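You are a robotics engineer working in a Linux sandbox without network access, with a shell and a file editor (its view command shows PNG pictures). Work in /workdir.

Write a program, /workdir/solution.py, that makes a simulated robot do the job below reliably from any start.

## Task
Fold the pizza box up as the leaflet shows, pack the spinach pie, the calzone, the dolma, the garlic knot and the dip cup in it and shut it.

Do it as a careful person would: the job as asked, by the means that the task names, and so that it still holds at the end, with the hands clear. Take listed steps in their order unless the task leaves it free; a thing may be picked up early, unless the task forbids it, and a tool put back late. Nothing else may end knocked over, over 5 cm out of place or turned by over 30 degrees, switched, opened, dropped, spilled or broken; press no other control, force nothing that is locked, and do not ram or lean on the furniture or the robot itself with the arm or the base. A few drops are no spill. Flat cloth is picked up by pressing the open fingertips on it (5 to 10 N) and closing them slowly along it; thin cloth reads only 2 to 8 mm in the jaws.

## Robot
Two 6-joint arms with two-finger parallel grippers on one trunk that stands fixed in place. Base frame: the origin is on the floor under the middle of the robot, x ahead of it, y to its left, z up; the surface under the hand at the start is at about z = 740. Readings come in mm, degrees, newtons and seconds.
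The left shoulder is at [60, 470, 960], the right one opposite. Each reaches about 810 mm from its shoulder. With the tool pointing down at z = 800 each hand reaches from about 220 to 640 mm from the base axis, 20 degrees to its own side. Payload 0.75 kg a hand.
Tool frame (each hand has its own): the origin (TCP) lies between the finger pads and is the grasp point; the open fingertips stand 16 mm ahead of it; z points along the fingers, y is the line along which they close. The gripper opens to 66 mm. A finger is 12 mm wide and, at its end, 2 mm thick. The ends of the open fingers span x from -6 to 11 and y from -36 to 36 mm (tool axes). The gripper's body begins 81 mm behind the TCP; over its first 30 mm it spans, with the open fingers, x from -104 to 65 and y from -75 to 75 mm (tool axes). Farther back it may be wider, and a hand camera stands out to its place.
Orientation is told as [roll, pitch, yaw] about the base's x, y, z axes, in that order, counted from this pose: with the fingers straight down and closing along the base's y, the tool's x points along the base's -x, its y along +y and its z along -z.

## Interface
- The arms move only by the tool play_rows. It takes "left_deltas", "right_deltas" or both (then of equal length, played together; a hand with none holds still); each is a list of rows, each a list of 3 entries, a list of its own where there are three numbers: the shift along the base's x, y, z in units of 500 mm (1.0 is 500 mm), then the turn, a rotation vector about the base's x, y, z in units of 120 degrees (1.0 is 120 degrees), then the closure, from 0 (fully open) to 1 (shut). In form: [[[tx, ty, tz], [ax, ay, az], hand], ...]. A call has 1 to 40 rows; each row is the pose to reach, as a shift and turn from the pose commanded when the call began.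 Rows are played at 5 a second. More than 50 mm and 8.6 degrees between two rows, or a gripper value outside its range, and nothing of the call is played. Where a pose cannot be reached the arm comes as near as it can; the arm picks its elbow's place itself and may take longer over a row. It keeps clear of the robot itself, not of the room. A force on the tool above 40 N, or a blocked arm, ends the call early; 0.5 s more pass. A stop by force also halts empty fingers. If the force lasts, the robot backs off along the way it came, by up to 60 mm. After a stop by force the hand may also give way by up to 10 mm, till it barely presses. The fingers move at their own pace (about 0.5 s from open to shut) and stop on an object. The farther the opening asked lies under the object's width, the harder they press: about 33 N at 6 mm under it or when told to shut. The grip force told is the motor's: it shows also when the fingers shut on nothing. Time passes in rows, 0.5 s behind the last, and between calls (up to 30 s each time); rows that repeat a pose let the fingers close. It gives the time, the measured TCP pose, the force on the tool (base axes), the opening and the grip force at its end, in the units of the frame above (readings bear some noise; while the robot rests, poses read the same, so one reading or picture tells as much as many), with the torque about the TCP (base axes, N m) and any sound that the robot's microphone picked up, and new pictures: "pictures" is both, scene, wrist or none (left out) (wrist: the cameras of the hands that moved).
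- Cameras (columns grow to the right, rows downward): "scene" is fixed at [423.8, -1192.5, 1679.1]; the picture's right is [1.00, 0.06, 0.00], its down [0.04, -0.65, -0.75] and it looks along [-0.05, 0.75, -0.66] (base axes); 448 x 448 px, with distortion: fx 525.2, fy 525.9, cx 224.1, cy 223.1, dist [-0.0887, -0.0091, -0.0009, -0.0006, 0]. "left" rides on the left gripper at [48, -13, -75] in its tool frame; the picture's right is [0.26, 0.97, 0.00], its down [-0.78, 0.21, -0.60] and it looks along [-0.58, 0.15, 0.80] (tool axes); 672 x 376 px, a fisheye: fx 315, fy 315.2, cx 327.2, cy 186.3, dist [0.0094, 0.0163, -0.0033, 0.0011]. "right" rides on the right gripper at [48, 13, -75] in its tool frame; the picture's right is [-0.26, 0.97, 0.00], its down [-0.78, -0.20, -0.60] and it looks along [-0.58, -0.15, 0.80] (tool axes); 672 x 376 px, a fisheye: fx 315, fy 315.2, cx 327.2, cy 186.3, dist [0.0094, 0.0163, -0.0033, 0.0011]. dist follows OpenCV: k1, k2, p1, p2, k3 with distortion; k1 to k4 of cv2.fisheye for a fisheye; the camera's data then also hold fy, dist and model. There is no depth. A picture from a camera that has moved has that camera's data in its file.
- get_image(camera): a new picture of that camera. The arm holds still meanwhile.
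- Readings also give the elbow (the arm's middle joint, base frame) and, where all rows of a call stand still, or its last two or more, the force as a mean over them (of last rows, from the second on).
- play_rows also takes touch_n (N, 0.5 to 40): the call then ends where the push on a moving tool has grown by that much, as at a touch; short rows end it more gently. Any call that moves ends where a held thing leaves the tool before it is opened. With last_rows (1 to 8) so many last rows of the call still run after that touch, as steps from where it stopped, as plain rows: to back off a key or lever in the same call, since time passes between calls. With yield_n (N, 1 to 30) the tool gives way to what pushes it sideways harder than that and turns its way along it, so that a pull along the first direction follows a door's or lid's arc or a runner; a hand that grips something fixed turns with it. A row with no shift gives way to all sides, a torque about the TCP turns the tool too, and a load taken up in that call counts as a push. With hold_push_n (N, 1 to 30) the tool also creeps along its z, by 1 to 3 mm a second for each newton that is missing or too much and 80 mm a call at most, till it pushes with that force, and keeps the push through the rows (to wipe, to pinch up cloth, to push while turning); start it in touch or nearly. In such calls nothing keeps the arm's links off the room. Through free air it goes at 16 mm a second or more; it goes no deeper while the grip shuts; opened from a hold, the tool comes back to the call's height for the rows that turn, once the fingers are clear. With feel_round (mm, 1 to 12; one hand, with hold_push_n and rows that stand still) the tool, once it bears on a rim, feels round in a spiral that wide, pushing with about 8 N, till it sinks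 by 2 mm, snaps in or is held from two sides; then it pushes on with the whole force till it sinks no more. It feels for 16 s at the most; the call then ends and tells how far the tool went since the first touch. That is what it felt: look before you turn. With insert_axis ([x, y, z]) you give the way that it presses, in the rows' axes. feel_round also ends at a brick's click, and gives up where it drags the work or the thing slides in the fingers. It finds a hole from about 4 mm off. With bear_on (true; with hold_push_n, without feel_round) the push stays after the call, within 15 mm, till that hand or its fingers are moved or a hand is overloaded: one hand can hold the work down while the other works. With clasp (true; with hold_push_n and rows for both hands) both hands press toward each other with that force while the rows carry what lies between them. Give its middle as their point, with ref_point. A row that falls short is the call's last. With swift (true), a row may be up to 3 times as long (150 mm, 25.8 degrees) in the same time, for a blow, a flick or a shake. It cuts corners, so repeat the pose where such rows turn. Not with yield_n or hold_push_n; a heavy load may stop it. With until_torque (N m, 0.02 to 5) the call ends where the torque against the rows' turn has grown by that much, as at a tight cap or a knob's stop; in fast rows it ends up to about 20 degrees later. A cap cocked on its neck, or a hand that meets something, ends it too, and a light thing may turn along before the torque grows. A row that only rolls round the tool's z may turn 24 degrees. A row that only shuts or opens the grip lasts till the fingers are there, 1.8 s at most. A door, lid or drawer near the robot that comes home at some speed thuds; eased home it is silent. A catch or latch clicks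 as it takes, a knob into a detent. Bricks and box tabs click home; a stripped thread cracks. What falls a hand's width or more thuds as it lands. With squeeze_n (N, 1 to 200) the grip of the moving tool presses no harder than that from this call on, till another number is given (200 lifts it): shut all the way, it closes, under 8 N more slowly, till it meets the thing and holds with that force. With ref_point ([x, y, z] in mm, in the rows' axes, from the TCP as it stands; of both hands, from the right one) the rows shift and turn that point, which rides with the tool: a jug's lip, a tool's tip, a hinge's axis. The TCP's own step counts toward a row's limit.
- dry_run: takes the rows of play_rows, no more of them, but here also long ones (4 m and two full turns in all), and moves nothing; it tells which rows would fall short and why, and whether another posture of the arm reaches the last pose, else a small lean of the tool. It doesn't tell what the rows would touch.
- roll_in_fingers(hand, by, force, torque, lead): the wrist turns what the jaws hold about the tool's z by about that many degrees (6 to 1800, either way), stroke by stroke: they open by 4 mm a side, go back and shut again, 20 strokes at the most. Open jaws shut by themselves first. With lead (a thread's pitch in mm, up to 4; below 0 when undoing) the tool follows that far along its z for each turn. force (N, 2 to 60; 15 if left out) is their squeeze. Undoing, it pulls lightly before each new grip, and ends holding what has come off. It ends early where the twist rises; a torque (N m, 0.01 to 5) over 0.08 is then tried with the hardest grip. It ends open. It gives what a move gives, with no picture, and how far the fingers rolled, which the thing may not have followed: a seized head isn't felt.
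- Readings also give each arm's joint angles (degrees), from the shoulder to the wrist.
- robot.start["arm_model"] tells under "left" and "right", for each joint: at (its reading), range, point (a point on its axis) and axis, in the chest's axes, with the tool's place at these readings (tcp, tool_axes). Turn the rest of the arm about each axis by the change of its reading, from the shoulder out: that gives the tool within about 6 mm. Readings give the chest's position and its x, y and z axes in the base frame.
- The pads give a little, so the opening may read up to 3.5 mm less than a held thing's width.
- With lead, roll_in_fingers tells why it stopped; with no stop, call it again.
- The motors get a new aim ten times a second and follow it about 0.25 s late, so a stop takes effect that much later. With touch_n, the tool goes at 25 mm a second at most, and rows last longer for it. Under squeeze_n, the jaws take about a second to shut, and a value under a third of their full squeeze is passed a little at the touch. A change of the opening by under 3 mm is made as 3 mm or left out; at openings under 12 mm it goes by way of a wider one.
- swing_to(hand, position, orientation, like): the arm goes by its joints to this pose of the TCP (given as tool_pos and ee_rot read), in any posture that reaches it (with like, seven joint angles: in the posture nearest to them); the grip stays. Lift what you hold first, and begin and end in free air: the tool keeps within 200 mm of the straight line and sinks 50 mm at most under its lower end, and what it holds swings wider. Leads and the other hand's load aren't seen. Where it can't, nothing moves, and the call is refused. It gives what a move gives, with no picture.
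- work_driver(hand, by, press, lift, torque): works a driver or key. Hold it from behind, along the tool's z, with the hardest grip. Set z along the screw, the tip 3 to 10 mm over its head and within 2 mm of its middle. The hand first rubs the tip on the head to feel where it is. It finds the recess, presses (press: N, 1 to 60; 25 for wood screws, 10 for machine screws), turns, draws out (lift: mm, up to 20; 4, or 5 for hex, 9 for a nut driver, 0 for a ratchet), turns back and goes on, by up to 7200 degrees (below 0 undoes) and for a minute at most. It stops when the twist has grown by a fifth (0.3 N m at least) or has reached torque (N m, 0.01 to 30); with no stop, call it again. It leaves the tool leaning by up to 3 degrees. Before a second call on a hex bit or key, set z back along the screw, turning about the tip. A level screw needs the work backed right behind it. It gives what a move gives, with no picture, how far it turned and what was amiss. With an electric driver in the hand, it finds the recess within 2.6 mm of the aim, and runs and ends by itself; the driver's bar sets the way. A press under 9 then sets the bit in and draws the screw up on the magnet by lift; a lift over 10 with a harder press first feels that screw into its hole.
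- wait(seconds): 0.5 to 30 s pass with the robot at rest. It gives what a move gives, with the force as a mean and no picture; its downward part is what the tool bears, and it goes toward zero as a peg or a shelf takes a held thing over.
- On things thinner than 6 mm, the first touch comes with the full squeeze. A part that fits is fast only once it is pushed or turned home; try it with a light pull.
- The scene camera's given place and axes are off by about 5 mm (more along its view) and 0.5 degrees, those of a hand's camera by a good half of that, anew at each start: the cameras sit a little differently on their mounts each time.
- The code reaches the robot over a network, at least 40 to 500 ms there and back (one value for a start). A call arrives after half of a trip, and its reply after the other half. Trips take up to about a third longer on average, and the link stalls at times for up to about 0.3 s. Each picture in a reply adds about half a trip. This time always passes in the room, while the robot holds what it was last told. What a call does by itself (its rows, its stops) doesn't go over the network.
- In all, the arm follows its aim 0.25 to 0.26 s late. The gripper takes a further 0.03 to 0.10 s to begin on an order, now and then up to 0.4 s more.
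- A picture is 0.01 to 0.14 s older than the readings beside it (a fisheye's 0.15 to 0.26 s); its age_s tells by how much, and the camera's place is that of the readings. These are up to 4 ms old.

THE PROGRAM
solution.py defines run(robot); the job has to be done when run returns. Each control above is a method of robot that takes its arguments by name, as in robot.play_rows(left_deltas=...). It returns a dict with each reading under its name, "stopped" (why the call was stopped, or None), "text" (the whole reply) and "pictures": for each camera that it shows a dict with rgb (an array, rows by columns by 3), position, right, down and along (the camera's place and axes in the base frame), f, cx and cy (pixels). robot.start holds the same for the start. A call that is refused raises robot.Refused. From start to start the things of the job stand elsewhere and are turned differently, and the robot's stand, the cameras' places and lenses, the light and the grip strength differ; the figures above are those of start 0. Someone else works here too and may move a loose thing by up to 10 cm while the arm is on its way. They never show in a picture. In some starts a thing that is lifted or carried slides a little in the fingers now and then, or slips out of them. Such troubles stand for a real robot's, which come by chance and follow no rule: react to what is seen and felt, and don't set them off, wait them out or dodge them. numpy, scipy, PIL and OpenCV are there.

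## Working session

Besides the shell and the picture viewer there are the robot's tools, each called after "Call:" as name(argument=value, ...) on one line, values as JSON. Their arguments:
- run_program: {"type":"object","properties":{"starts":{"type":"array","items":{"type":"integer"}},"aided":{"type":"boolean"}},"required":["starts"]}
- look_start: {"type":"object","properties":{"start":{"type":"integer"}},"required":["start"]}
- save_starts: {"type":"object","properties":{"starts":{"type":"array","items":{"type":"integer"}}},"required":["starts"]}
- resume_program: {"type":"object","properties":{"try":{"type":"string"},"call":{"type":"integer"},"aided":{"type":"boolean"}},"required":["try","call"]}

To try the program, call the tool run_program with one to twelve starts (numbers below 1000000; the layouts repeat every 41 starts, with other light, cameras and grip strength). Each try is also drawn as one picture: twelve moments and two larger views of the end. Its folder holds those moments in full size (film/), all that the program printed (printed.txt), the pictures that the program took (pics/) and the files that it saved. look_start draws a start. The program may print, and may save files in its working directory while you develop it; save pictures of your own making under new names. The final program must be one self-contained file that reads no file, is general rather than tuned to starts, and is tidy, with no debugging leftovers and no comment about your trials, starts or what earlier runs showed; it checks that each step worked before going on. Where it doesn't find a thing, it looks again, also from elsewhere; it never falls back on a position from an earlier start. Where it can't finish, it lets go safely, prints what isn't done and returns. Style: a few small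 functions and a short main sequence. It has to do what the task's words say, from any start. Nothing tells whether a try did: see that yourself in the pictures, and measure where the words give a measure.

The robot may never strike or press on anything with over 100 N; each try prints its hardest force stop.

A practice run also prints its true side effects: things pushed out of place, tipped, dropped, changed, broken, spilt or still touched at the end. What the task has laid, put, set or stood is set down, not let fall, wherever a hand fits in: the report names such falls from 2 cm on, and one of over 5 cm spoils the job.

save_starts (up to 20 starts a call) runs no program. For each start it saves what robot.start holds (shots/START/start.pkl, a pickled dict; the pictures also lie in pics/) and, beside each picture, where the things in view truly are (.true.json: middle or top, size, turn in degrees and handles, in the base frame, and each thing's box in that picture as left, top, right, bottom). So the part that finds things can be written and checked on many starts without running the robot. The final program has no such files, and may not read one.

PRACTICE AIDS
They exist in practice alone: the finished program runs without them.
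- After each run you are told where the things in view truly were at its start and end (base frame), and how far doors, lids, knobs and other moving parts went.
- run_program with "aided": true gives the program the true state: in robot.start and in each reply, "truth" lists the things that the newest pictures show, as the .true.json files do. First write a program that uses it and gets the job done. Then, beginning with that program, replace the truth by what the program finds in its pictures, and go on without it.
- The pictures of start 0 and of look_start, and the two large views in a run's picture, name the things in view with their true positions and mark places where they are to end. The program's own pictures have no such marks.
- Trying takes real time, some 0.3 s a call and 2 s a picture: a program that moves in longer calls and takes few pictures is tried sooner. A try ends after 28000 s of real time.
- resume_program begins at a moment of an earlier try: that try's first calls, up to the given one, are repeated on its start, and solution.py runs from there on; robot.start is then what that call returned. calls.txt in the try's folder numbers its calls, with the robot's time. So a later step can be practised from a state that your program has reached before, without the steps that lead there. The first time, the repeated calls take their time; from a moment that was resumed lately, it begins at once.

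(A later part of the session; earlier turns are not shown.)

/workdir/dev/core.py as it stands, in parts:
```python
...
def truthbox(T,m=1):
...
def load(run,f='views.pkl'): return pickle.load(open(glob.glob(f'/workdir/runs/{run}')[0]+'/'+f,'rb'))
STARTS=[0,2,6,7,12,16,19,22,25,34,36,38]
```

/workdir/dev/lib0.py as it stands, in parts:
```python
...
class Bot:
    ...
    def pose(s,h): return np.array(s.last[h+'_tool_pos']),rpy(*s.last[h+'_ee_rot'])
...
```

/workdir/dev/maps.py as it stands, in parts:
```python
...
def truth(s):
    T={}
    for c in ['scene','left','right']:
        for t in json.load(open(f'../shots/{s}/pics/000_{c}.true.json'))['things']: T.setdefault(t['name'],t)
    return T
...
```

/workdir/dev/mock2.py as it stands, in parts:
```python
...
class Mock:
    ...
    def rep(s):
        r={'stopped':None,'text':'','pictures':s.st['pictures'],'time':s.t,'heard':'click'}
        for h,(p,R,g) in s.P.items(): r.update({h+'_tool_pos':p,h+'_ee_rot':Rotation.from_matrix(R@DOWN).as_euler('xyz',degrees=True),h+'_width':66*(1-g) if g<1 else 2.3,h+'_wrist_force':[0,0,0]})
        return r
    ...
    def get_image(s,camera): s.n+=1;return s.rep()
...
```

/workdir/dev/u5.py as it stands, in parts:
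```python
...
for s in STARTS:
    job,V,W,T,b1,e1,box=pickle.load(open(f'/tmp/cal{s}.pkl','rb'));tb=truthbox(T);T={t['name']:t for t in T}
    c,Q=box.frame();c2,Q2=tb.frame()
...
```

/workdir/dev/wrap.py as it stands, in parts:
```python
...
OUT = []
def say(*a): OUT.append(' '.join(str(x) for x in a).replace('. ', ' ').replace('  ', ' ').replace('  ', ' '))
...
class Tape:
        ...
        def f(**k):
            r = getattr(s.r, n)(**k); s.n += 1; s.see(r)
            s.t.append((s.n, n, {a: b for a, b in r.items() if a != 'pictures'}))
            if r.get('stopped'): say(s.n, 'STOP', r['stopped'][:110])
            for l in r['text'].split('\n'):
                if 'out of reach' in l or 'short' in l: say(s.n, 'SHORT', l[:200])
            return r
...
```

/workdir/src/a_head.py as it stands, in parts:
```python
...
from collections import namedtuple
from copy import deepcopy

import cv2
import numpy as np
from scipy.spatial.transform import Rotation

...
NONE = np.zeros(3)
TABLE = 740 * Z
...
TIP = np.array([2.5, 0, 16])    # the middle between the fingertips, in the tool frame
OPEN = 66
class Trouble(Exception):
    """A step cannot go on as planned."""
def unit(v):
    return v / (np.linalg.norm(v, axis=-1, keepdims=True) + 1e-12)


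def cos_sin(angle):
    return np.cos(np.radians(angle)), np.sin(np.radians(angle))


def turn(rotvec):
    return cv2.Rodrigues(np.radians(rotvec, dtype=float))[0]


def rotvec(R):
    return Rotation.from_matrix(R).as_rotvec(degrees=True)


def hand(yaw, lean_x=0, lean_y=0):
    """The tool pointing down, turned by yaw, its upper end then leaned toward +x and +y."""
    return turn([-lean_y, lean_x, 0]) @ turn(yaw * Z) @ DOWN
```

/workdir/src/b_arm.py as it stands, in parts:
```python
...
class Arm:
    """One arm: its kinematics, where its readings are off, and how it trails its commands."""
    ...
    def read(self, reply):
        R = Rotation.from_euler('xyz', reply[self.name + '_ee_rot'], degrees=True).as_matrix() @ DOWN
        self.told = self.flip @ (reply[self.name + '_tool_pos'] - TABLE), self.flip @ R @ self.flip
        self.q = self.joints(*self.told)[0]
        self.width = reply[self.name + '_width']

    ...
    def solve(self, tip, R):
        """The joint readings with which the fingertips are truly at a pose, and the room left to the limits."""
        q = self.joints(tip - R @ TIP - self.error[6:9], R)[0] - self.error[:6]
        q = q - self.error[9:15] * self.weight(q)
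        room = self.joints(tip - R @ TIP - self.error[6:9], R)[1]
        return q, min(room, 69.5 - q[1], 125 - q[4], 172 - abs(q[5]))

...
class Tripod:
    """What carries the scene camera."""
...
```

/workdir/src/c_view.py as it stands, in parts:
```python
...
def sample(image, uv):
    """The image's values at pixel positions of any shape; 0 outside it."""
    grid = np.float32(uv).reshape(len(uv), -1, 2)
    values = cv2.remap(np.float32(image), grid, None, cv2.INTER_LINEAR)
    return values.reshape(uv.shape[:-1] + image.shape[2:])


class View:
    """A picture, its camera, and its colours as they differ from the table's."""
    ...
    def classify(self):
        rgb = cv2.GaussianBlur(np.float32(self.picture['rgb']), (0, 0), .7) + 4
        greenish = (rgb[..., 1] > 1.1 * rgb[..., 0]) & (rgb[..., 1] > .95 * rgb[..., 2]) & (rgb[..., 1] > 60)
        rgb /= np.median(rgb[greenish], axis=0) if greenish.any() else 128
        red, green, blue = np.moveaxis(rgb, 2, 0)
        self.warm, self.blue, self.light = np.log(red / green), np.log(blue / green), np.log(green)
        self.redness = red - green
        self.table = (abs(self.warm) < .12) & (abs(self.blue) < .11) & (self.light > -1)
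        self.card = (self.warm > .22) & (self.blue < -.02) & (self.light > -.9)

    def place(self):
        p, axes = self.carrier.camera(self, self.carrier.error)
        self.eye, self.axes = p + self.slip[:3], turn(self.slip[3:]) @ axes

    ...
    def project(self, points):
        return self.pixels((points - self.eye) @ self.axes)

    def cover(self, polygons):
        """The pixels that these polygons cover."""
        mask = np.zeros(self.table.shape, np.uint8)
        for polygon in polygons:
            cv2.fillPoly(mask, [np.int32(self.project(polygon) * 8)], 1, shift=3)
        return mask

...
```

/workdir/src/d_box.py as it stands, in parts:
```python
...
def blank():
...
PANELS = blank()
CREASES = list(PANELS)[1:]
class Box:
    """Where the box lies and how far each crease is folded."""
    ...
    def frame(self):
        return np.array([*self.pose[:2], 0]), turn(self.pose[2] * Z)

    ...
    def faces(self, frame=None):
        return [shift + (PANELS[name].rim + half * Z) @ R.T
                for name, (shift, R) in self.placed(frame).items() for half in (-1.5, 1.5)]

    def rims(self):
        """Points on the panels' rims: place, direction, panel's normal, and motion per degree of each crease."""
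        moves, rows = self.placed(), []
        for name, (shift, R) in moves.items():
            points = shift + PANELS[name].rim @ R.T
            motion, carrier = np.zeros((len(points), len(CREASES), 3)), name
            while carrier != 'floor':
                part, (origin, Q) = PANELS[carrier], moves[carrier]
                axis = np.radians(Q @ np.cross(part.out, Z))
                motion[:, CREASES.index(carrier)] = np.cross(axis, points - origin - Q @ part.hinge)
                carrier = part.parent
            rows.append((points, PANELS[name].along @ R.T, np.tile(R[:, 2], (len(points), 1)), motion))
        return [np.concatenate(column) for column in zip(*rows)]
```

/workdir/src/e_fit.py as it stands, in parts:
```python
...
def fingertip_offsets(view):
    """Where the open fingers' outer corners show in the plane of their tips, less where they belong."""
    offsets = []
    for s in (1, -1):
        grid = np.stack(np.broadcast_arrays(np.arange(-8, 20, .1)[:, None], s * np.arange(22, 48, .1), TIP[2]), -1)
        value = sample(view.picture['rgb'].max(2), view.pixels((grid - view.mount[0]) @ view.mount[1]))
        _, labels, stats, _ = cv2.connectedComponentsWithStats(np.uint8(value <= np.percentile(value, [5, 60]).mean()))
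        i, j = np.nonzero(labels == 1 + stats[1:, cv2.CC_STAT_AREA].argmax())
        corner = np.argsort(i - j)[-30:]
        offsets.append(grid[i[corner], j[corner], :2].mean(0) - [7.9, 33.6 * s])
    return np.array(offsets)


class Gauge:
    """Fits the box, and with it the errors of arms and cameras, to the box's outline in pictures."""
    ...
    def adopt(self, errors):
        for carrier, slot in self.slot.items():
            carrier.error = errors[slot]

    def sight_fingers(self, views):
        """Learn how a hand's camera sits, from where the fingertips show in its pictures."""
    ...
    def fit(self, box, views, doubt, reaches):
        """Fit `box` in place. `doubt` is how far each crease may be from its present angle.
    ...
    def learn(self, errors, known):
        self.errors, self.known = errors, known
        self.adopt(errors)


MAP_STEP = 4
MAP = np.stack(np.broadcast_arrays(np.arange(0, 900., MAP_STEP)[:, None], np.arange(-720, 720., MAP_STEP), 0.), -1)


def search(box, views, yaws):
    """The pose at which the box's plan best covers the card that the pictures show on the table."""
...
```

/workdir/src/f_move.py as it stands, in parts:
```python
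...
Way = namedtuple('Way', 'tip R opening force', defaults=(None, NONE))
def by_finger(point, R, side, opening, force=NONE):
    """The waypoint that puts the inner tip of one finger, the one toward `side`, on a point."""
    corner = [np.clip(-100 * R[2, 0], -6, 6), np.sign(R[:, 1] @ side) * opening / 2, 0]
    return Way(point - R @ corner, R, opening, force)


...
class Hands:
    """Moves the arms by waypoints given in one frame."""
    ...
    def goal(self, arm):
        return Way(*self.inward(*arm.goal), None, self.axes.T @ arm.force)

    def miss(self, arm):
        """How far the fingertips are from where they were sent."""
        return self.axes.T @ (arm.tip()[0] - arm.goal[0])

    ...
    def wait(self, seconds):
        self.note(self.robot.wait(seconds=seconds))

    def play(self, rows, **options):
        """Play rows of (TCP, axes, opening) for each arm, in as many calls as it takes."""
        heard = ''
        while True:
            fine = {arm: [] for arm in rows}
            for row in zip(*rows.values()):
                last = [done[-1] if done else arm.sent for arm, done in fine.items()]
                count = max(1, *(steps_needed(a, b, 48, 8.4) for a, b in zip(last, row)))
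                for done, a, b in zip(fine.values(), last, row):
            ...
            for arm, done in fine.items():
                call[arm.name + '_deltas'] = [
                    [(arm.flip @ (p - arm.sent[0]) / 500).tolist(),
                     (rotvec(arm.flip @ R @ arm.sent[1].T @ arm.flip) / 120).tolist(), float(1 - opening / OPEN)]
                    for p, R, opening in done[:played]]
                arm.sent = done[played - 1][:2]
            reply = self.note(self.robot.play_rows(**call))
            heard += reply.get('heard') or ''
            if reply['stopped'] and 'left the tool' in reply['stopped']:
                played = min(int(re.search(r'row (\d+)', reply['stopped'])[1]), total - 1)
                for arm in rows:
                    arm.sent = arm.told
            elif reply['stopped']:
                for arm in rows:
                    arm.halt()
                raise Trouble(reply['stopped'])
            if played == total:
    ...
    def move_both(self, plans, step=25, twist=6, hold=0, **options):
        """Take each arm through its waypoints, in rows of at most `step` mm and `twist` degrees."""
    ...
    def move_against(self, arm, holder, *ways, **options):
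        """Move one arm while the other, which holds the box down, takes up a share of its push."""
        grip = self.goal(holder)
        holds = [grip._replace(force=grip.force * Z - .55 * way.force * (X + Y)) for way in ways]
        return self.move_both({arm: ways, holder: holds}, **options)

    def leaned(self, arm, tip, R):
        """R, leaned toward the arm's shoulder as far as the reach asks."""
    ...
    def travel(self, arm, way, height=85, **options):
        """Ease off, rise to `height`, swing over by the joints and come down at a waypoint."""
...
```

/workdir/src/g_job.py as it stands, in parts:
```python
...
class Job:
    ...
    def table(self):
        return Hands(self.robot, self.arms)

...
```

View /workdir/dev/v.png

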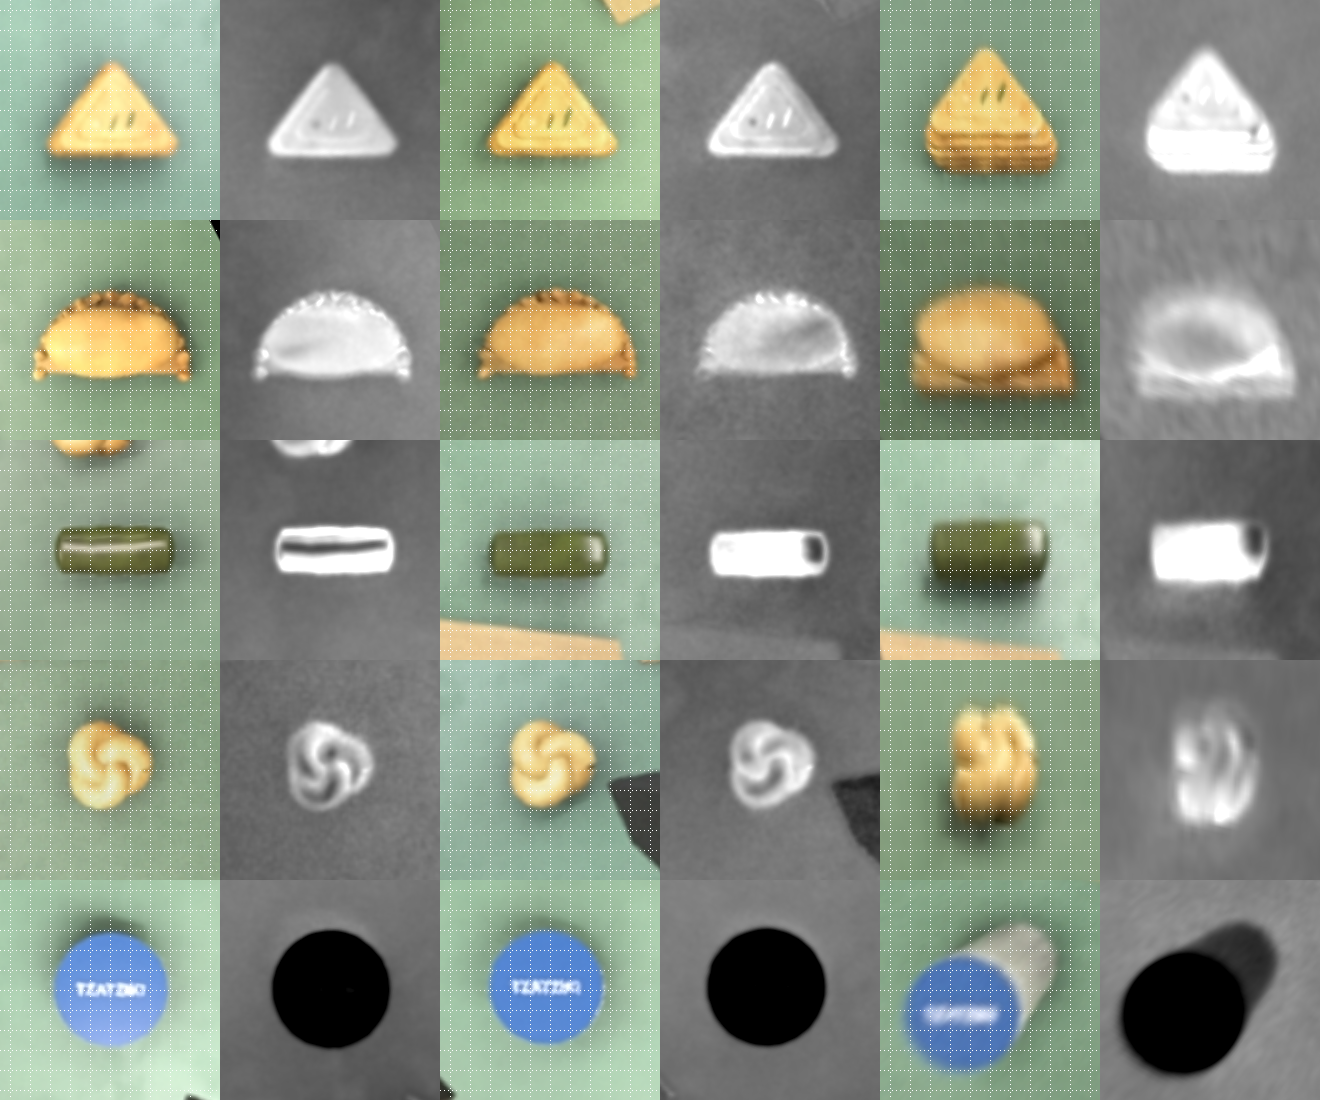

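```bash
cd /workdir/src; python - <<'EOF'
s=open('c_view.py').read()
s=s.replace("""        self.card = (self.warm > .22) & (self.blue < -.02) & (self.light > -.9)
""","""        self.card = (warm > .22) & (blue < -.02) & (light > -.9)
        yellow = -blue - warm / 3
        self.food = {'dough': (yellow > .07) & (warm > .22), 'blue': (blue > .3) & (warm < .1),
                     'leaf': (yellow > .11) & (warm < .26) & (light < -.22) & (light > -1.3)}
""").replace("self.warm, self.blue, self.light = np","warm, blue, light = np").replace("self.warm","warm").replace("self.blue","blue").replace("self.light","light")
open('c_view.py','w').write(s)
s=open('a_head.py').read().replace('from scipy.spatial','from scipy.optimize import linear_sum_assignment\nfrom scipy.spatial');open('a_head.py','w').write(s)
s=open('e_fit.py').read()
s=s.replace("""MAP_STEP = 4
MAP = np.stack(np.broadcast_arrays(np.arange(0, 900., MAP_STEP)[:, None], np.arange(-720, 720., MAP_STEP), 0.), -1)
""","""def grid(xs, ys, z=0.):
    return np.stack(np.broadcast_arrays(np.asarray(xs, float)[:, None], ys, z), -1)


MAP_STEP = 4
MAP = grid(np.arange(0, 900, MAP_STEP), np.arange(-720, 720, MAP_STEP))
""").replace("""        grid = np.stack(np.broadcast_arrays(np.arange(-8, 20, .1)[:, None], s * np.arange(22, 48, .1), TIP[2]), -1)
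""","""        plane = grid(np.arange(-8, 20, .1), s * np.arange(22, 48, .1), TIP[2])
""").replace("(grid - view","(plane - view").replace("grid[i[corner]","plane[i[corner]")
open('e_fit.py','w').write(s)
EOF
cat > e_food.py <<'EOF'
# ---------------------------------------------------------------- the foods

def ring(a, b, z, y=0):
    return [(a * c, y + b * s, z) for c, s in zip(*cos_sin(np.arange(0, 360, 20)))]


def both_halves(z, *half):
    return [(s * x, y, z) for x, y in half for s in (1, -1)]


# shape: points whose hull shows in that colour, with the jaws closing along y; level: the height at which it
# is gripped, `depth` behind the fingertips; turns: the yaws at which it looks and grips differently.
Kind = namedtuple('Kind', 'colour shape width level depth turns')
PIE = (32, -20), (29, -23), (3, 22)
KINDS = {
    'spinach pie': Kind('dough', both_halves(0, *PIE) + both_halves(17, *PIE) + both_halves(22, (24, -18), (2, 15)),
                        46, 11, 7, range(0, 360, 4)),
    'calzone': Kind('dough', both_halves(3, (39, -21), (37, -5), (28, 10), (15, 18), (0, 20)) + ring(33, 17, 13, -3)
                    + ring(18, 9, 22, -3), 41, 11, 7, range(0, 360, 4)),
    'dolma': Kind('leaf', both_halves(10, (27, -12), (29, 0), (27, 12)) + both_halves(1, (26, -6), (26, 6))
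                  + both_halves(20, (26, -6), (26, 6)), 24, 11, 7, range(0, 180, 4)),
    'garlic knot': Kind('dough', ring(17, 17, 1) + ring(21, 21, 9) + ring(14, 14, 21), 41, 11, 7, [0]),
    'dip cup': Kind('blue', ring(27, 27, 24), 54, 22, 14, [0])}


def evidence(view, colour, box):
    """Per pixel: 1 where a food of that colour shows, -1 where table, card or another food does, else 0."""
    own = view.food[colour]
    if colour == 'dough':
        own = own | view.card & (cv2.dilate(view.cover(box.faces()), np.ones((7, 7))) == 0)
    return np.where(own, 1., -np.float32(view.table | view.card | np.any(list(view.food.values()), axis=0)))


def clearness(view, spot):
    """How much a view tells about a spot: the nearer and the steeper, the more."""
    ray = view.eye - spot
    return (200 * ray[..., 2] / (ray ** 2).sum(-1)) ** 2


def examine(name, views, box, spot, radius, step=1.):
    """The pose (x, y, yaw) near a spot at which a food best explains the pictures, and how well (1: fully)."""
    kind, size = KINDS[name], int(56 / step)
    span = step * np.arange(-size - int(radius / step), size + int(radius / step) + 1)
    patch = grid(spot[0] + span, spot[1] + span, kind.level)
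    middle = patch[len(span) // 2, len(span) // 2]
    seen = [(sample(evidence(view, kind.colour, box), view.project(patch)), view) for view in views]
    seen = [(image, view.eye - middle, clearness(view, middle) * abs(image).mean()) for image, view in seen]
    seen = sorted(seen, key=lambda s: -s[2])[:3]
    best = -1, None
    for yaw in kind.turns:
        shape, score = np.array(kind.shape) @ turn(yaw * Z).T, 0
        for image, ray, weight in seen:
            flat = shape - (shape[:, 2:] - kind.level) * ray / ray[2]
            mask = np.zeros((2 * size + 1,) * 2, np.uint8)
            cv2.fillConvexPoly(mask, cv2.convexHull(np.int32(8 * (flat[:, 1::-1] / step + size))), 1, shift=3)
            model = np.float32(2. * mask - (cv2.distanceTransform(1 - mask, cv2.DIST_L2, 3) < 8 / step))
            score = score + cv2.matchTemplate(image, model, cv2.TM_CCORR) * weight / abs(model).sum()
        score /= sum(s[2] for s in seen) + 1e-9
        if score.max() > best[0]:
            i, j = np.mean(np.nonzero(score > score.max() - .01), axis=1)
            best = score.max(), np.array([*(patch[size, size, :2] + step * np.array([i, j])), yaw])
    return best[1], best[0]


def find_foods(names, views, box):
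    """The poses of those of the named foods that the pictures show anywhere on the table."""
    found = {}
    for colour in {KINDS[name].colour for name in names}:
        wanted = [name for name in names if KINDS[name].colour == colour]
        plane = MAP + KINDS[wanted[0]].level * Z
        seen = [sample(evidence(view, colour, box), view.project(plane)) * clearness(view, plane) for view in views]
        share = cv2.blur(sum(seen) / (np.abs(seen).sum(0) + .01), (3, 3)) * (MAP[..., 0] > 170)
        _, _, stats, middles = cv2.connectedComponentsWithStats(np.uint8(share > .2))
        spots = [MAP[int(i), int(j)] for (j, i), area in zip(middles[1:], stats[1:, cv2.CC_STAT_AREA]) if 20 < area < 500]
        fits = [[examine(name, views, box, spot, 40, 2.) for spot in spots] for name in wanted]
        scores = np.array([[score for _, score in row] for row in fits]).reshape(len(wanted), len(spots))
        for i, j in zip(*linear_sum_assignment(scores, maximize=True)):
            print('   ', wanted[i], len(spots), np.sort(scores[i])[::-1][:3])
            if scores[i, j] > .5:
                found[wanted[i]] = fits[i][j][0]
    return found


EOF
cd ../dev; cat >> core.py <<'EOF'
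def truefoods(T,box,m=1):
    "true food poses, carried into the frame in which the box is where it was fitted"
    tb=truthbox(T,m);T={t['name']:t for t in T};c,Q=box.frame();c2,Q2=tb.frame()
    return {n:np.r_[(c+Q@Q2.T@((np.array(T[n]['centre'])-TABLE)*[1,m,1]-c2))[:2],(T[n]['yaw'] if m>0 else 180-T[n]['yaw'])+box.pose[2]-tb.pose[2]] for n in KINDS if n in T}
def ferr(n,p,t):
    k=len(KINDS[n].turns)*4;return np.r_[p[:2]-t[:2],(p[2]-t[2]+k/2)%k-k/2 if k>4 else 0]
EOF
cat > u6.py <<'EOF'
from core import *
import core,io,contextlib
np.set_printoptions(precision=2)
for s in STARTS:
    job,V,W,T,b1,e1,box=pickle.load(open(f'/tmp/cal{s}.pkl','rb'));job.gauge.adopt(e1)
    t=time.time();o=io.StringIO()
    with contextlib.redirect_stdout(o): f=find_foods(list(KINDS),V,b1)
    tf=truefoods(T,b1);L={l.split()[-6 if 0 else 0]:l[l.index('[')-2:] for l in o.getvalue().splitlines()}
    print(s,round(time.time()-t),*[f'{n[:4]} {ferr(n,f[n],tf[n]).round().astype(int) if n in f else "MISSING"} {L.get(n.split()[0])}' for n in KINDS])
EOF
python u6.py
```

```text
0 3 spin [ 1 -1  1] 5 [0.9  0.67 0.57] calz [0 0 1] 5 [0.9  0.63 0.44] dolm [0 1 1] 1 [0.51] garl [0 2 0] 5 [0.77 0.6  0.54] dip  [-1 -2  0] 1 [0.55]
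2 3 spin [-1  1 -3] 5 [0.87 0.54 0.54] calz [-3 -2 -3] 5 [0.75 0.6  0.39] dolm [0 2 2] 1 [0.73] garl [0 1 0] 5 [0.68 0.6  0.43] dip  [-1  0  0] 1 [0.59]
6 5 spin [ 3 -2  1] 9 [0.77 0.67 0.52] calz [ 1  0 -1] 9 [0.68 0.55 0.41] dolm [ 0  1 -4] 1 [0.58] garl [-1  2  0] 9 [0.81 0.46 0.42] dip  [ 2 -1  0] 5 [0.74 0.38 0.3 ]
7 6 spin [1 0 0] 9 [0.86 0.62 0.59] calz [1 0 0] 9 [0.8  0.63 0.42] dolm [1 2 0] 2 [0.72 0.31] garl [1 0 0] 9 [0.82 0.58 0.47] dip  [-1  0  0] 5 [0.62 0.37 0.32]
12 6 spin [-1  1  2] 0 [0.86 0.57 0.5 ] calz [ 1 -1  0] 0 [0.71 0.65 0.35] dolm [1 2 2] 1 [0.61] garl [1 1 0] 0 [0.62 0.54 0.45] dip  [ 0 -1  0] 3 [0.79 0.32 0.32]
16 4 spin [ 0 -2 -1] 5 [0.67 0.62 0.57] calz [-1 -1  1] 5 [0.74 0.43 0.42] dolm [-2  1  0] 1 [0.82] garl [-1  1  0] 5 [0.83 0.52 0.39] dip  [ 0 -2  0] 1 [0.72]
19 3 spin [-2 -2 -2] 5 [0.8  0.61 0.59] calz [-2  0 -1] 5 [0.79 0.55 0.43] dolm [ 1  0 -2] 1 [0.79] garl [1 1 0] 5 [0.83 0.52 0.5 ] dip  [-1 -1  0] 2 [0.64 0.05]
22 4 spin [ 3  0 -1] 8 [0.78 0.63 0.62] calz [ 1 -1  2] 8 [0.88 0.56 0.45] dolm [ 0  2 -1] 3 [0.69 0.29 0.22] garl [0 0 0] 8 [0.81 0.52 0.51] dip  [ 0 -1  0] 3 [0.67 0.4  0.15]
25 2 spin [ 1 -2 -1] 4 [0.88 0.59 0.26] calz [ 1 -2 -1] 4 [0.75 0.6  0.2 ] dolm [-3  2 -1] 1 [0.81] garl MISSING 4 [0.6  0.47 0.38] dip  [ 0 -2  0] 3 [0.78 0.17 0.09]
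34 3 spin [-2 -3  2] 4 [0.88 0.55 0.52] calz [ 2 -2 -1] 4 [0.67 0.63 0.33] dolm [ 0  2 -1] 1 [0.8] garl [0 2 0] 4 [0.71 0.56 0.44] dip  [ 0 -1  0] 4 [0.7  0.34 0.33]
36 5 spin [ 0 -2  1] 7 [0.76 0.61 0.42] calz [ 0 -1  3] 7 [0.81 0.57 0.31] dolm [ 1  2 -3] 1 [0.62] garl [0 1 0] 7 [0.56 0.5  0.49] dip  [ 0 -1  0] 3 [0.75 0.38 0.3 ]
38 8 spin [ 3 -2  0] 2 [0.83 0.57 0.42] calz [ 0 -1  0] 2 [0.77 0.59 0.3 ] dolm [ 0 -1 -1] 1 [0.6] garl [1 1 0] 2 [0.59 0.51 0.49] dip  [ 1 -1  0] 4 [0.78 0.33 0.33]
```

```bash
cd /workdir/src; python - <<'EOF'
s=open('e_food.py').read()
a=s.index("    seen = sorted(seen, key");b=s.index("        if score.max() > best[0]")
s=s[:a]+'''    seen = sorted(seen, key=lambda s: -s[2])[:3]
    floor, best = .05 * sum(s[2] for s in seen) + 1e-9, (-1, None)
    for yaw in kind.turns:
        shape, sums = np.array(kind.shape) @ turn(yaw * Z).T, 0
        for image, ray, weight in seen:
            flat = shape - (shape[:, 2:] - kind.level) * ray / ray[2]
            inside = np.zeros((2 * size + 1,) * 2, np.uint8)
            cv2.fillConvexPoly(inside, cv2.convexHull(np.int32(8 * (flat[:, 1::-1] / step + size))), 1, shift=3)
            around = (cv2.distanceTransform(1 - inside, cv2.DIST_L2, 3) < 8 / step) - inside
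            sums = sums + weight * np.array([cv2.matchTemplate(part, np.float32(mask / mask.sum()), cv2.TM_CCORR)
                                             for mask in (inside, around) for part in (image, abs(image))])
        score = (sums[0] / (sums[1] + floor) - sums[2] / (sums[3] + floor)) / 2
'''+s[b:]
a=s.index("        share = cv2.blur");b=s.index("        fits = [[")
s=s[:a]+'''        share = sum(seen) / (np.abs(seen).sum(0) + .01)
        peaks = (cv2.blur(share, (5, 5)) - cv2.blur(share, (25, 25))) * (MAP[..., 0] > 170) * (cv2.blur(share, (3, 3)) > .2)
        spots = []
        while peaks.max() > .4 and len(spots) < len(wanted) + 4:
            spots.append(MAP[np.unravel_index(peaks.argmax(), peaks.shape)])
            peaks[np.linalg.norm(MAP - spots[-1], axis=-1) < 46] = 0
'''+s[b:]
s=s.replace("spot, 40, 2.)","spot, 24, 2.)").replace("scores[i, j] > .5","scores[i, j] > .62")
open('e_food.py','w').write(s)
EOF
cd ../dev; python u6.py
```

```text
0 12 spin [ 1 -1  1] 7 [0.9  0.68 0.63] calz [ 2  0 -3] 7 [0.89 0.86 0.67] dolm [0 2 1] 1 [0.82] garl [0 2 0] 7 [0.87 0.55 0.49] dip  [ 0 -1  0] 2 [0.86 0.36]
2 11 spin [-1  1 -3] 7 [0.87 0.68 0.61] calz [-1  0  1] 7 [0.9  0.89 0.66] dolm [0 2 2] 1 [0.85] garl [0 2 0] 7 [0.81 0.54 0.49] dip  [-1  0  0] 2 [0.85 0.39]
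6 14 spin [ 1 -2  1] 7 [0.87 0.78 0.67] calz [ 1  0 -1] 7 [0.88 0.7  0.66] dolm [0 1 0] 5 [0.84 0.37 0.3 ] garl [-1  2  0] 7 [0.86 0.51 0.5 ] dip  [ 1 -1  0] 5 [0.91 0.41 0.28]
7 13 spin [1 0 4] 7 [0.86 0.7  0.65] calz [1 0 0] 7 [0.9  0.89 0.69] dolm [1 2 0] 4 [0.86 0.43 0.35] garl [1 0 0] 7 [0.87 0.52 0.51] dip  [-1  0  0] 5 [0.88 0.35 0.33]
12 12 spin [-1  1  2] 7 [0.89 0.7  0.69] calz [4 0 0] 7 [0.83 0.71 0.68] dolm [1 2 2] 1 [0.78] garl [0 0 0] 7 [0.81 0.62 0.53] dip  [ 0 -1  0] 5 [0.86 0.37 0.34]
16 12 spin [ 0 -3  3] 7 [0.82 0.7  0.68] calz [-1 -1 -3] 7 [0.89 0.89 0.68] dolm [-2  1  0] 3 [0.85 0.37 0.36] garl [-1  1  0] 7 [0.84 0.52 0.51] dip  [ 0 -2  0] 5 [0.9  0.31 0.26]
19 12 spin [-3 -2 -2] 7 [0.89 0.67 0.63] calz [-1  0 -1] 7 [0.86 0.78 0.64] dolm [ 1  0 -2] 1 [0.83] garl [1 1 0] 7 [0.84 0.51 0.5 ] dip  [-1 -1  0] 5 [0.85 0.44 0.37]
22 14 spin [ 3  0 -1] 7 [0.88 0.68 0.61] calz [ 1 -1 -2] 7 [0.9  0.9  0.68] dolm [ 0  2 -1] 5 [0.84 0.83 0.45] garl [1 1 0] 7 [0.84 0.58 0.49] dip  [ 0 -1  0] 5 [0.91 0.33 0.29]
25 10 spin [ 1 -2 -1] 7 [0.89 0.65 0.64] calz [ 3 -2  3] 7 [0.86 0.65 0.65] dolm [-3  3 -1] 1 [0.86] garl [-3  0  0] 7 [0.8  0.56 0.53] dip  [ 0 -2  0] 3 [0.9  0.38 0.37]
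34 13 spin [-1 -2  2] 7 [0.85 0.63 0.62] calz [ 4 -4 -5] 7 [0.78 0.7  0.66] dolm [ 0  2 -1] 2 [0.86 0.29] garl [0 2 0] 7 [0.86 0.51 0.5 ] dip  [ 0 -1  0] 5 [0.89 0.27 0.22]
36 12 spin [ 0 -2  1] 7 [0.89 0.68 0.63] calz [ 0 -1 -1] 7 [0.85 0.73 0.7 ] dolm [1 1 1] 2 [0.8 0.4] garl [0 1 0] 7 [0.84 0.5  0.5 ] dip  [ 0 -1  0] 5 [0.88 0.24 0.22]
38 12 spin [ 3 -2  0] 7 [0.89 0.64 0.59] calz [ 1 -1 -4] 7 [0.89 0.75 0.66] dolm [ 0 -1 -5] 2 [0.82 0.8 ] garl [1 1 0] 7 [0.85 0.6  0.52] dip  [ 1 -1  0] 5 [0.91 0.26 0.24]
```

```bash
cd /workdir/src; python - <<'EOF'
s=open('e_food.py').read()
s=s.replace("            print('   ', wanted[i], len(spots), np.sort(scores[i])[::-1][:3])\n","").replace("scores[i, j] > .62","scores[i, j] > LIKE")
s=s.replace("\n\ndef evidence(","LIKE = .73    # the least score with which a food counts as seen\n\n\ndef evidence(",1).replace("range(0, 360, 4)","range(0, 360, 5)").replace("range(0, 180, 4)","range(0, 180, 5)")
s=s.replace("'dip cup': Kind('blue', ring(27, 27, 24), 54, 22, 14, [0])}\n\nLIKE","'dip cup': Kind('blue', ring(27, 27, 24), 54, 22, 14, [0])}\nLIKE")
s=s.rstrip('\n')+'''


def footprint(name, pose):
    """A food's outline seen from above."""
    plan = cv2.convexHull(np.float32(KINDS[name].shape)[:, :2].copy())[:, 0]
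    return np.c_[plan, np.zeros(len(plan))] @ turn(pose[2] * Z).T + [*pose[:2], 0]


'''
open('e_food.py','w').write(s)
s=open('e_fit.py').read()
s=s.rstrip('\n')+'''


def scan_crease(box, name, views):
    """Set a crease to the angle at which the box covers the most card and the least table."""
    votes, expected, scores = [view.votes() for view in views], box.angle[name], {}
    for angle in range(-20, 141, 5):
        box.angle[name] = angle
        faces = box.faces()
        covered = sum((view.cover(faces) * vote).sum() for view, vote in zip(views, votes))
        scores[angle] = covered - 2 * abs(angle - expected)
    box.angle[name] = max(scores, key=scores.get)


def misfit(box, views):
    """The share of the box's place in the pictures at which the table shows instead."""
    faces = box.faces()
    masks = [cv2.erode(view.cover(faces), np.ones((5, 5))) > 0 for view in views]
    table, card = (sum(getattr(view, kind)[mask].sum() for view, mask in zip(views, masks)) for kind in ('table', 'card'))
    return (table + 1) / (table + card + 1)


'''
open('e_fit.py','w').write(s)
s=open('f_move.py').read()
s=s.replace("def play(self, rows, **options):","def play(self, rows, carrying=False, **options):").replace("if reply['stopped'] and 'left the tool' in reply['stopped']:","if 'left the tool' in (reply['stopped'] or '') and not carrying:")
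open('f_move.py','w').write(s)
s=open('a_head.py').read().replace('from copy import deepcopy','from copy import deepcopy\nfrom itertools import product');open('a_head.py','w').write(s)
EOF
cat > g_job.py <<'EOF'
# ---------------------------------------------------------------- looking

# Poses from which the front hand looks, as (x, y, z, yaw, lean toward x, lean toward y); the rear one mirrors them.
ASIDE = (330, 420, 240, 0, 25, 0)
SURVEY = ((340, 170, 240, 0, 25, 0), (420, 200, 220, -150, -15, 0), (400, 330, 220, -90, 0, -15),
          (380, 300, 220, 70, 0, 15), ASIDE)
SURVEY_AGAIN = ((300, 300, 240, 30, 15, 0), (440, 420, 220, -120, -10, -10), (430, 460, 220, 20, 10, 10), ASIDE)
# These are counted from the middle of the blank.
MIDDLE = -80 * Y
LOOKOUT = (0, 250, 170, -90, 0, -10)
CLOSE = ((-60, 200, 90, 0, -10, 25), (20, 140, 110, 30, -30, 10), (0, 110, 100, 90, 0, 25), (0, 50, 120, -90, 0, 35),
         (40, 170, 110, -160, 10, 10), (90, 200, 100, -90, 10, 15), (-80, 210, 100, -60, -20, 10), LOOKOUT)
ASKEW = ((-70, 170, 170, -50, 0, 10), (60, 200, 170, -130, 0, 0), LOOKOUT)
WIDE, NARROW = (45, 35, 25, 16, 10, 6, 4, 3, 3), (20, 14, 9, 6, 4, 3, 3)    # how far edges are sought, round by round


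class Job:
    """The robot, and what it knows of the box, the foods and the table."""

    def __init__(self, robot, reply, mirror):
        self.robot = robot
        self.arms = self.front, self.rear = Arm(1, mirror, reply), Arm(-1, mirror, reply)
        self.scene, self.mirror = Tripod(mirror), mirror
        self.gauge = Gauge([*self.arms, self.scene])
        self.box, self.foods, self.ground = Box(), {}, None
        self.bent = {}    # how far each crease has been bent at the most
        self.felt = set()    # creases that the fingers know to be folded

    @property
    def table(self):
        return Hands(self.robot, self.arms)

    @property
    def hands(self):
        return Hands(self.robot, self.arms, self.box.frame())

    def stand(self, hands, arm, pose, about=NONE, **options):
        x, y, z, yaw, lean_x, lean_y = pose
        tip = about + [x, arm.side * y, z]
        R = hands.leaned(arm, tip, hand(arm.side * yaw, lean_x, arm.side * lean_y))
        return hands.travel(arm, Way(tip, R, OPEN), height=self.box.height() + 36, **options)

    def pictures(self, poses, about_box=False):
        """Views of both hands from these poses, and the scene camera's."""
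        hands, about = (self.hands, MIDDLE) if about_box else (self.table, NONE)
        order = sorted(self.arms, key=lambda arm: arm.force[2] < -1)
        if len(poses) > 1:
            for arm in order:
                self.stand(hands, arm, poses[-1], about)
        views = [View(self.stand(hands, arm, pose, about, hold=2, pictures='wrist')['pictures'][arm.name], arm)
                 for arm in order for pose in poses]
        return views + [View(self.robot.get_image(camera='scene')['pictures']['scene'], self.scene)]

    def fit_box(self, views, changed=(), yaws=(), learn=False):
        """Fit the box to the views, after a search over these yaws if any; tells whether it fits well."""
        box = deepcopy(self.box)
        if len(yaws):
            box.pose = search(box, views, yaws)
        for name in changed:
            scan_crease(box, name, views)
        doubt = {name: 8 if name in changed else 2 if abs(angle) > 3 else .2 for name, angle in box.angle.items()}
        support, knowledge = self.gauge.fit(box, views, doubt, WIDE if len(yaws) else NARROW)
        self.quality = support.sum(), misfit(box, views)
        if support.sum() < 35 * len(views) or misfit(box, views) > .02:
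            return False
        self.box = box
        if learn:
            self.gauge.learn(*knowledge)
        return True

    def locate(self, changed=(), poses=(LOOKOUT,), learn=False):
        """Find where the box lies now and how the named creases stand."""
        for poses, about_box in ((poses, True), (ASKEW, True), (SURVEY, False)):
            views = self.pictures(poses, about_box)
            around = self.box.pose[2] + np.arange(-40, 41, 4)
            if (self.fit_box(views, changed, learn=learn) or self.fit_box(views, changed, around, learn)
                    or self.fit_box(views, [name for name in CREASES if name not in self.felt], around)):
                return views
        raise Trouble('the box is not to be seen')

    def seek_foods(self, names, views=()):
        """Find the named foods, in these views or else in new ones."""
        missing, views = set(names), list(views)
        for poses in ([()] if views else []) + [SURVEY, SURVEY_AGAIN]:
            views = (self.pictures(poses) if poses else []) + views
            found = find_foods(list(KINDS), views, self.box)
            self.foods.update(found)
            missing -= set(found)
            if not missing:
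                return
        raise Trouble('not to be seen: ' + ', '.join(missing))

    def chart_ground(self, views):
        """Note where the table top is free to be seen, or lies under the blank or a food."""
        ground = np.uint8(sum(sample(view.table, view.project(MAP)) for view in views) > .9)
        for outline in self.box.faces() + [footprint(*food) for food in self.foods.items()]:
            cv2.fillPoly(ground, [np.int32((outline - MAP[0, 0])[:, 1::-1] / MAP_STEP + .5)], 1)
        ground = cv2.morphologyEx(ground, cv2.MORPH_OPEN, np.ones((3, 3)))
        self.ground = cv2.morphologyEx(ground, cv2.MORPH_CLOSE, np.ones((11, 11))) > 0


def survey(robot, reply, mirror=1):
    """Look over the table: find the blank and the foods, and take the measure of arms and cameras."""
    job, views = Job(robot, reply, mirror), []
    for poses in (SURVEY, SURVEY_AGAIN):
        views += job.pictures(poses)
        if poses is SURVEY:
            for arm in job.arms:
                job.gauge.sight_fingers([view for view in views if view.carrier is arm])
        if job.fit_box(views, yaws=range(-180, 180, 5), learn=True):
            break
    else:
        raise Trouble('the blank is not to be seen')
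    if abs(job.box.pose[2]) > 90 and mirror > 0:
        return survey(robot, robot.wait(seconds=.5), -1)
    job.seek_foods(KINDS, views)
    job.chart_ground(views)
    return job


EOF
python - <<'EOF'
s=open('d_box.py').read()
s=s.replace("    def rims(self):","    def height(self):\n        return max(49, *(face[:, 2].max() for face in self.faces()))\n\n    def rims(self):")
open('d_box.py','w').write(s)
EOF
cat > h_room.py <<'EOF'
# ---------------------------------------------------------------- room for the hand

PLATFORM_X, PLATFORM_Z = 182, 100    # the robot's own stand reaches this far over the table
BANDS = (6, 27, 53, PLATFORM_Z, 170)    # heights from which on the room is charted


def hand_points(way):
    """Points on the fingers and on the underside of the gripper's body."""
    fingers = [(2.5 + x * (6 + back / 10), s * (way.opening / 2 + y * min(2 + .47 * back, 22)), 16 - back)
               for back in range(0, 97, 6) for x in (-1, 0, 1) for y in (0, .33, .67, 1) for s in (1, -1)]
    body = [grid(np.linspace(*xs, 9), np.linspace(-y, y, 9), z).reshape(-1, 3)
            for xs, y, z in (((-28, 28), 75, -81.), ((-104, 70), 30, -81.), ((40, 70), 30, -65.))]
    return way.tip + (np.vstack([fingers, *body]) - TIP) @ way.R.T


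class Room:
    """How far points are, sideways, from the box's walls, the foods, the stand and what stands behind the box."""

    STEP = 2

    def __init__(self, job, without=None):
        behind = cv2.resize(np.uint8(~job.ground & (MAP[..., 0] > 500)), None, fx=2, fy=2, interpolation=cv2.INTER_NEAREST)
        foods = [footprint(name, pose) + 25 * Z for name, pose in job.foods.items() if name != without]
        self.maps = []
        for level in BANDS:
            taken = np.roll(behind, int(.3 * level / self.STEP), axis=0)
            taken[:PLATFORM_X // self.STEP] = level < PLATFORM_Z
            for outline in job.box.faces() + foods:
                if outline[:, 2].max() > level:
                    cv2.fillPoly(taken, [self.cells(outline)[:, ::-1].copy()], 1)
            self.maps.append(self.STEP * cv2.distanceTransform(1 - taken, cv2.DIST_L2, 5) - 1)
        self.maps = np.array(self.maps)

    def cells(self, points):
        return np.int32(np.clip((points - MAP[0, 0])[:, :2] / self.STEP + .5, 0, np.array(MAP.shape[:2]) * 2 - 1))

    def around(self, points):
        return self.maps[(np.searchsorted(BANDS[1:], points[:, 2]), *self.cells(points).T)].min()


EOF
cat > i_food.py <<'EOF'
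# ---------------------------------------------------------------- moving the foods

SQUEEZE = 4    # soft food keeps a dent from about 7 N on
CARRY = 60    # how high a food is lifted: just over the walls
# Where each food goes in the box (x, y, yaw), in the order of packing. The row with the calzone lies to the robot's left.
SLOTS = {'dolma': (50, -38, 90), 'dip cup': (-47, -32, 0), 'garlic knot': (9, -38, 0),
         'spinach pie': (42, 37, 0), 'calzone': (-35, 38, 0)}
Target = namedtuple('Target', 'cost pose z')
Transfer = namedtuple('Transfer', 'cost arm pick put target')


def in_box(job, name, pose, slack=0):
    origin, axes = job.box.frame()
    return (abs((footprint(name, pose) - origin) @ axes + 2 * Y)[:, :2] <= 77 + slack).all()


def packed(job, name):
    return in_box(job, name, job.foods[name], 4)


def box_targets(job, name):
    """Places in the box, the nearer to the food's own slot the better."""
    x, y, yaw = SLOTS[name]
    slot, (origin, axes) = np.array([x, y * job.mirror - 1, 0]), job.box.frame()
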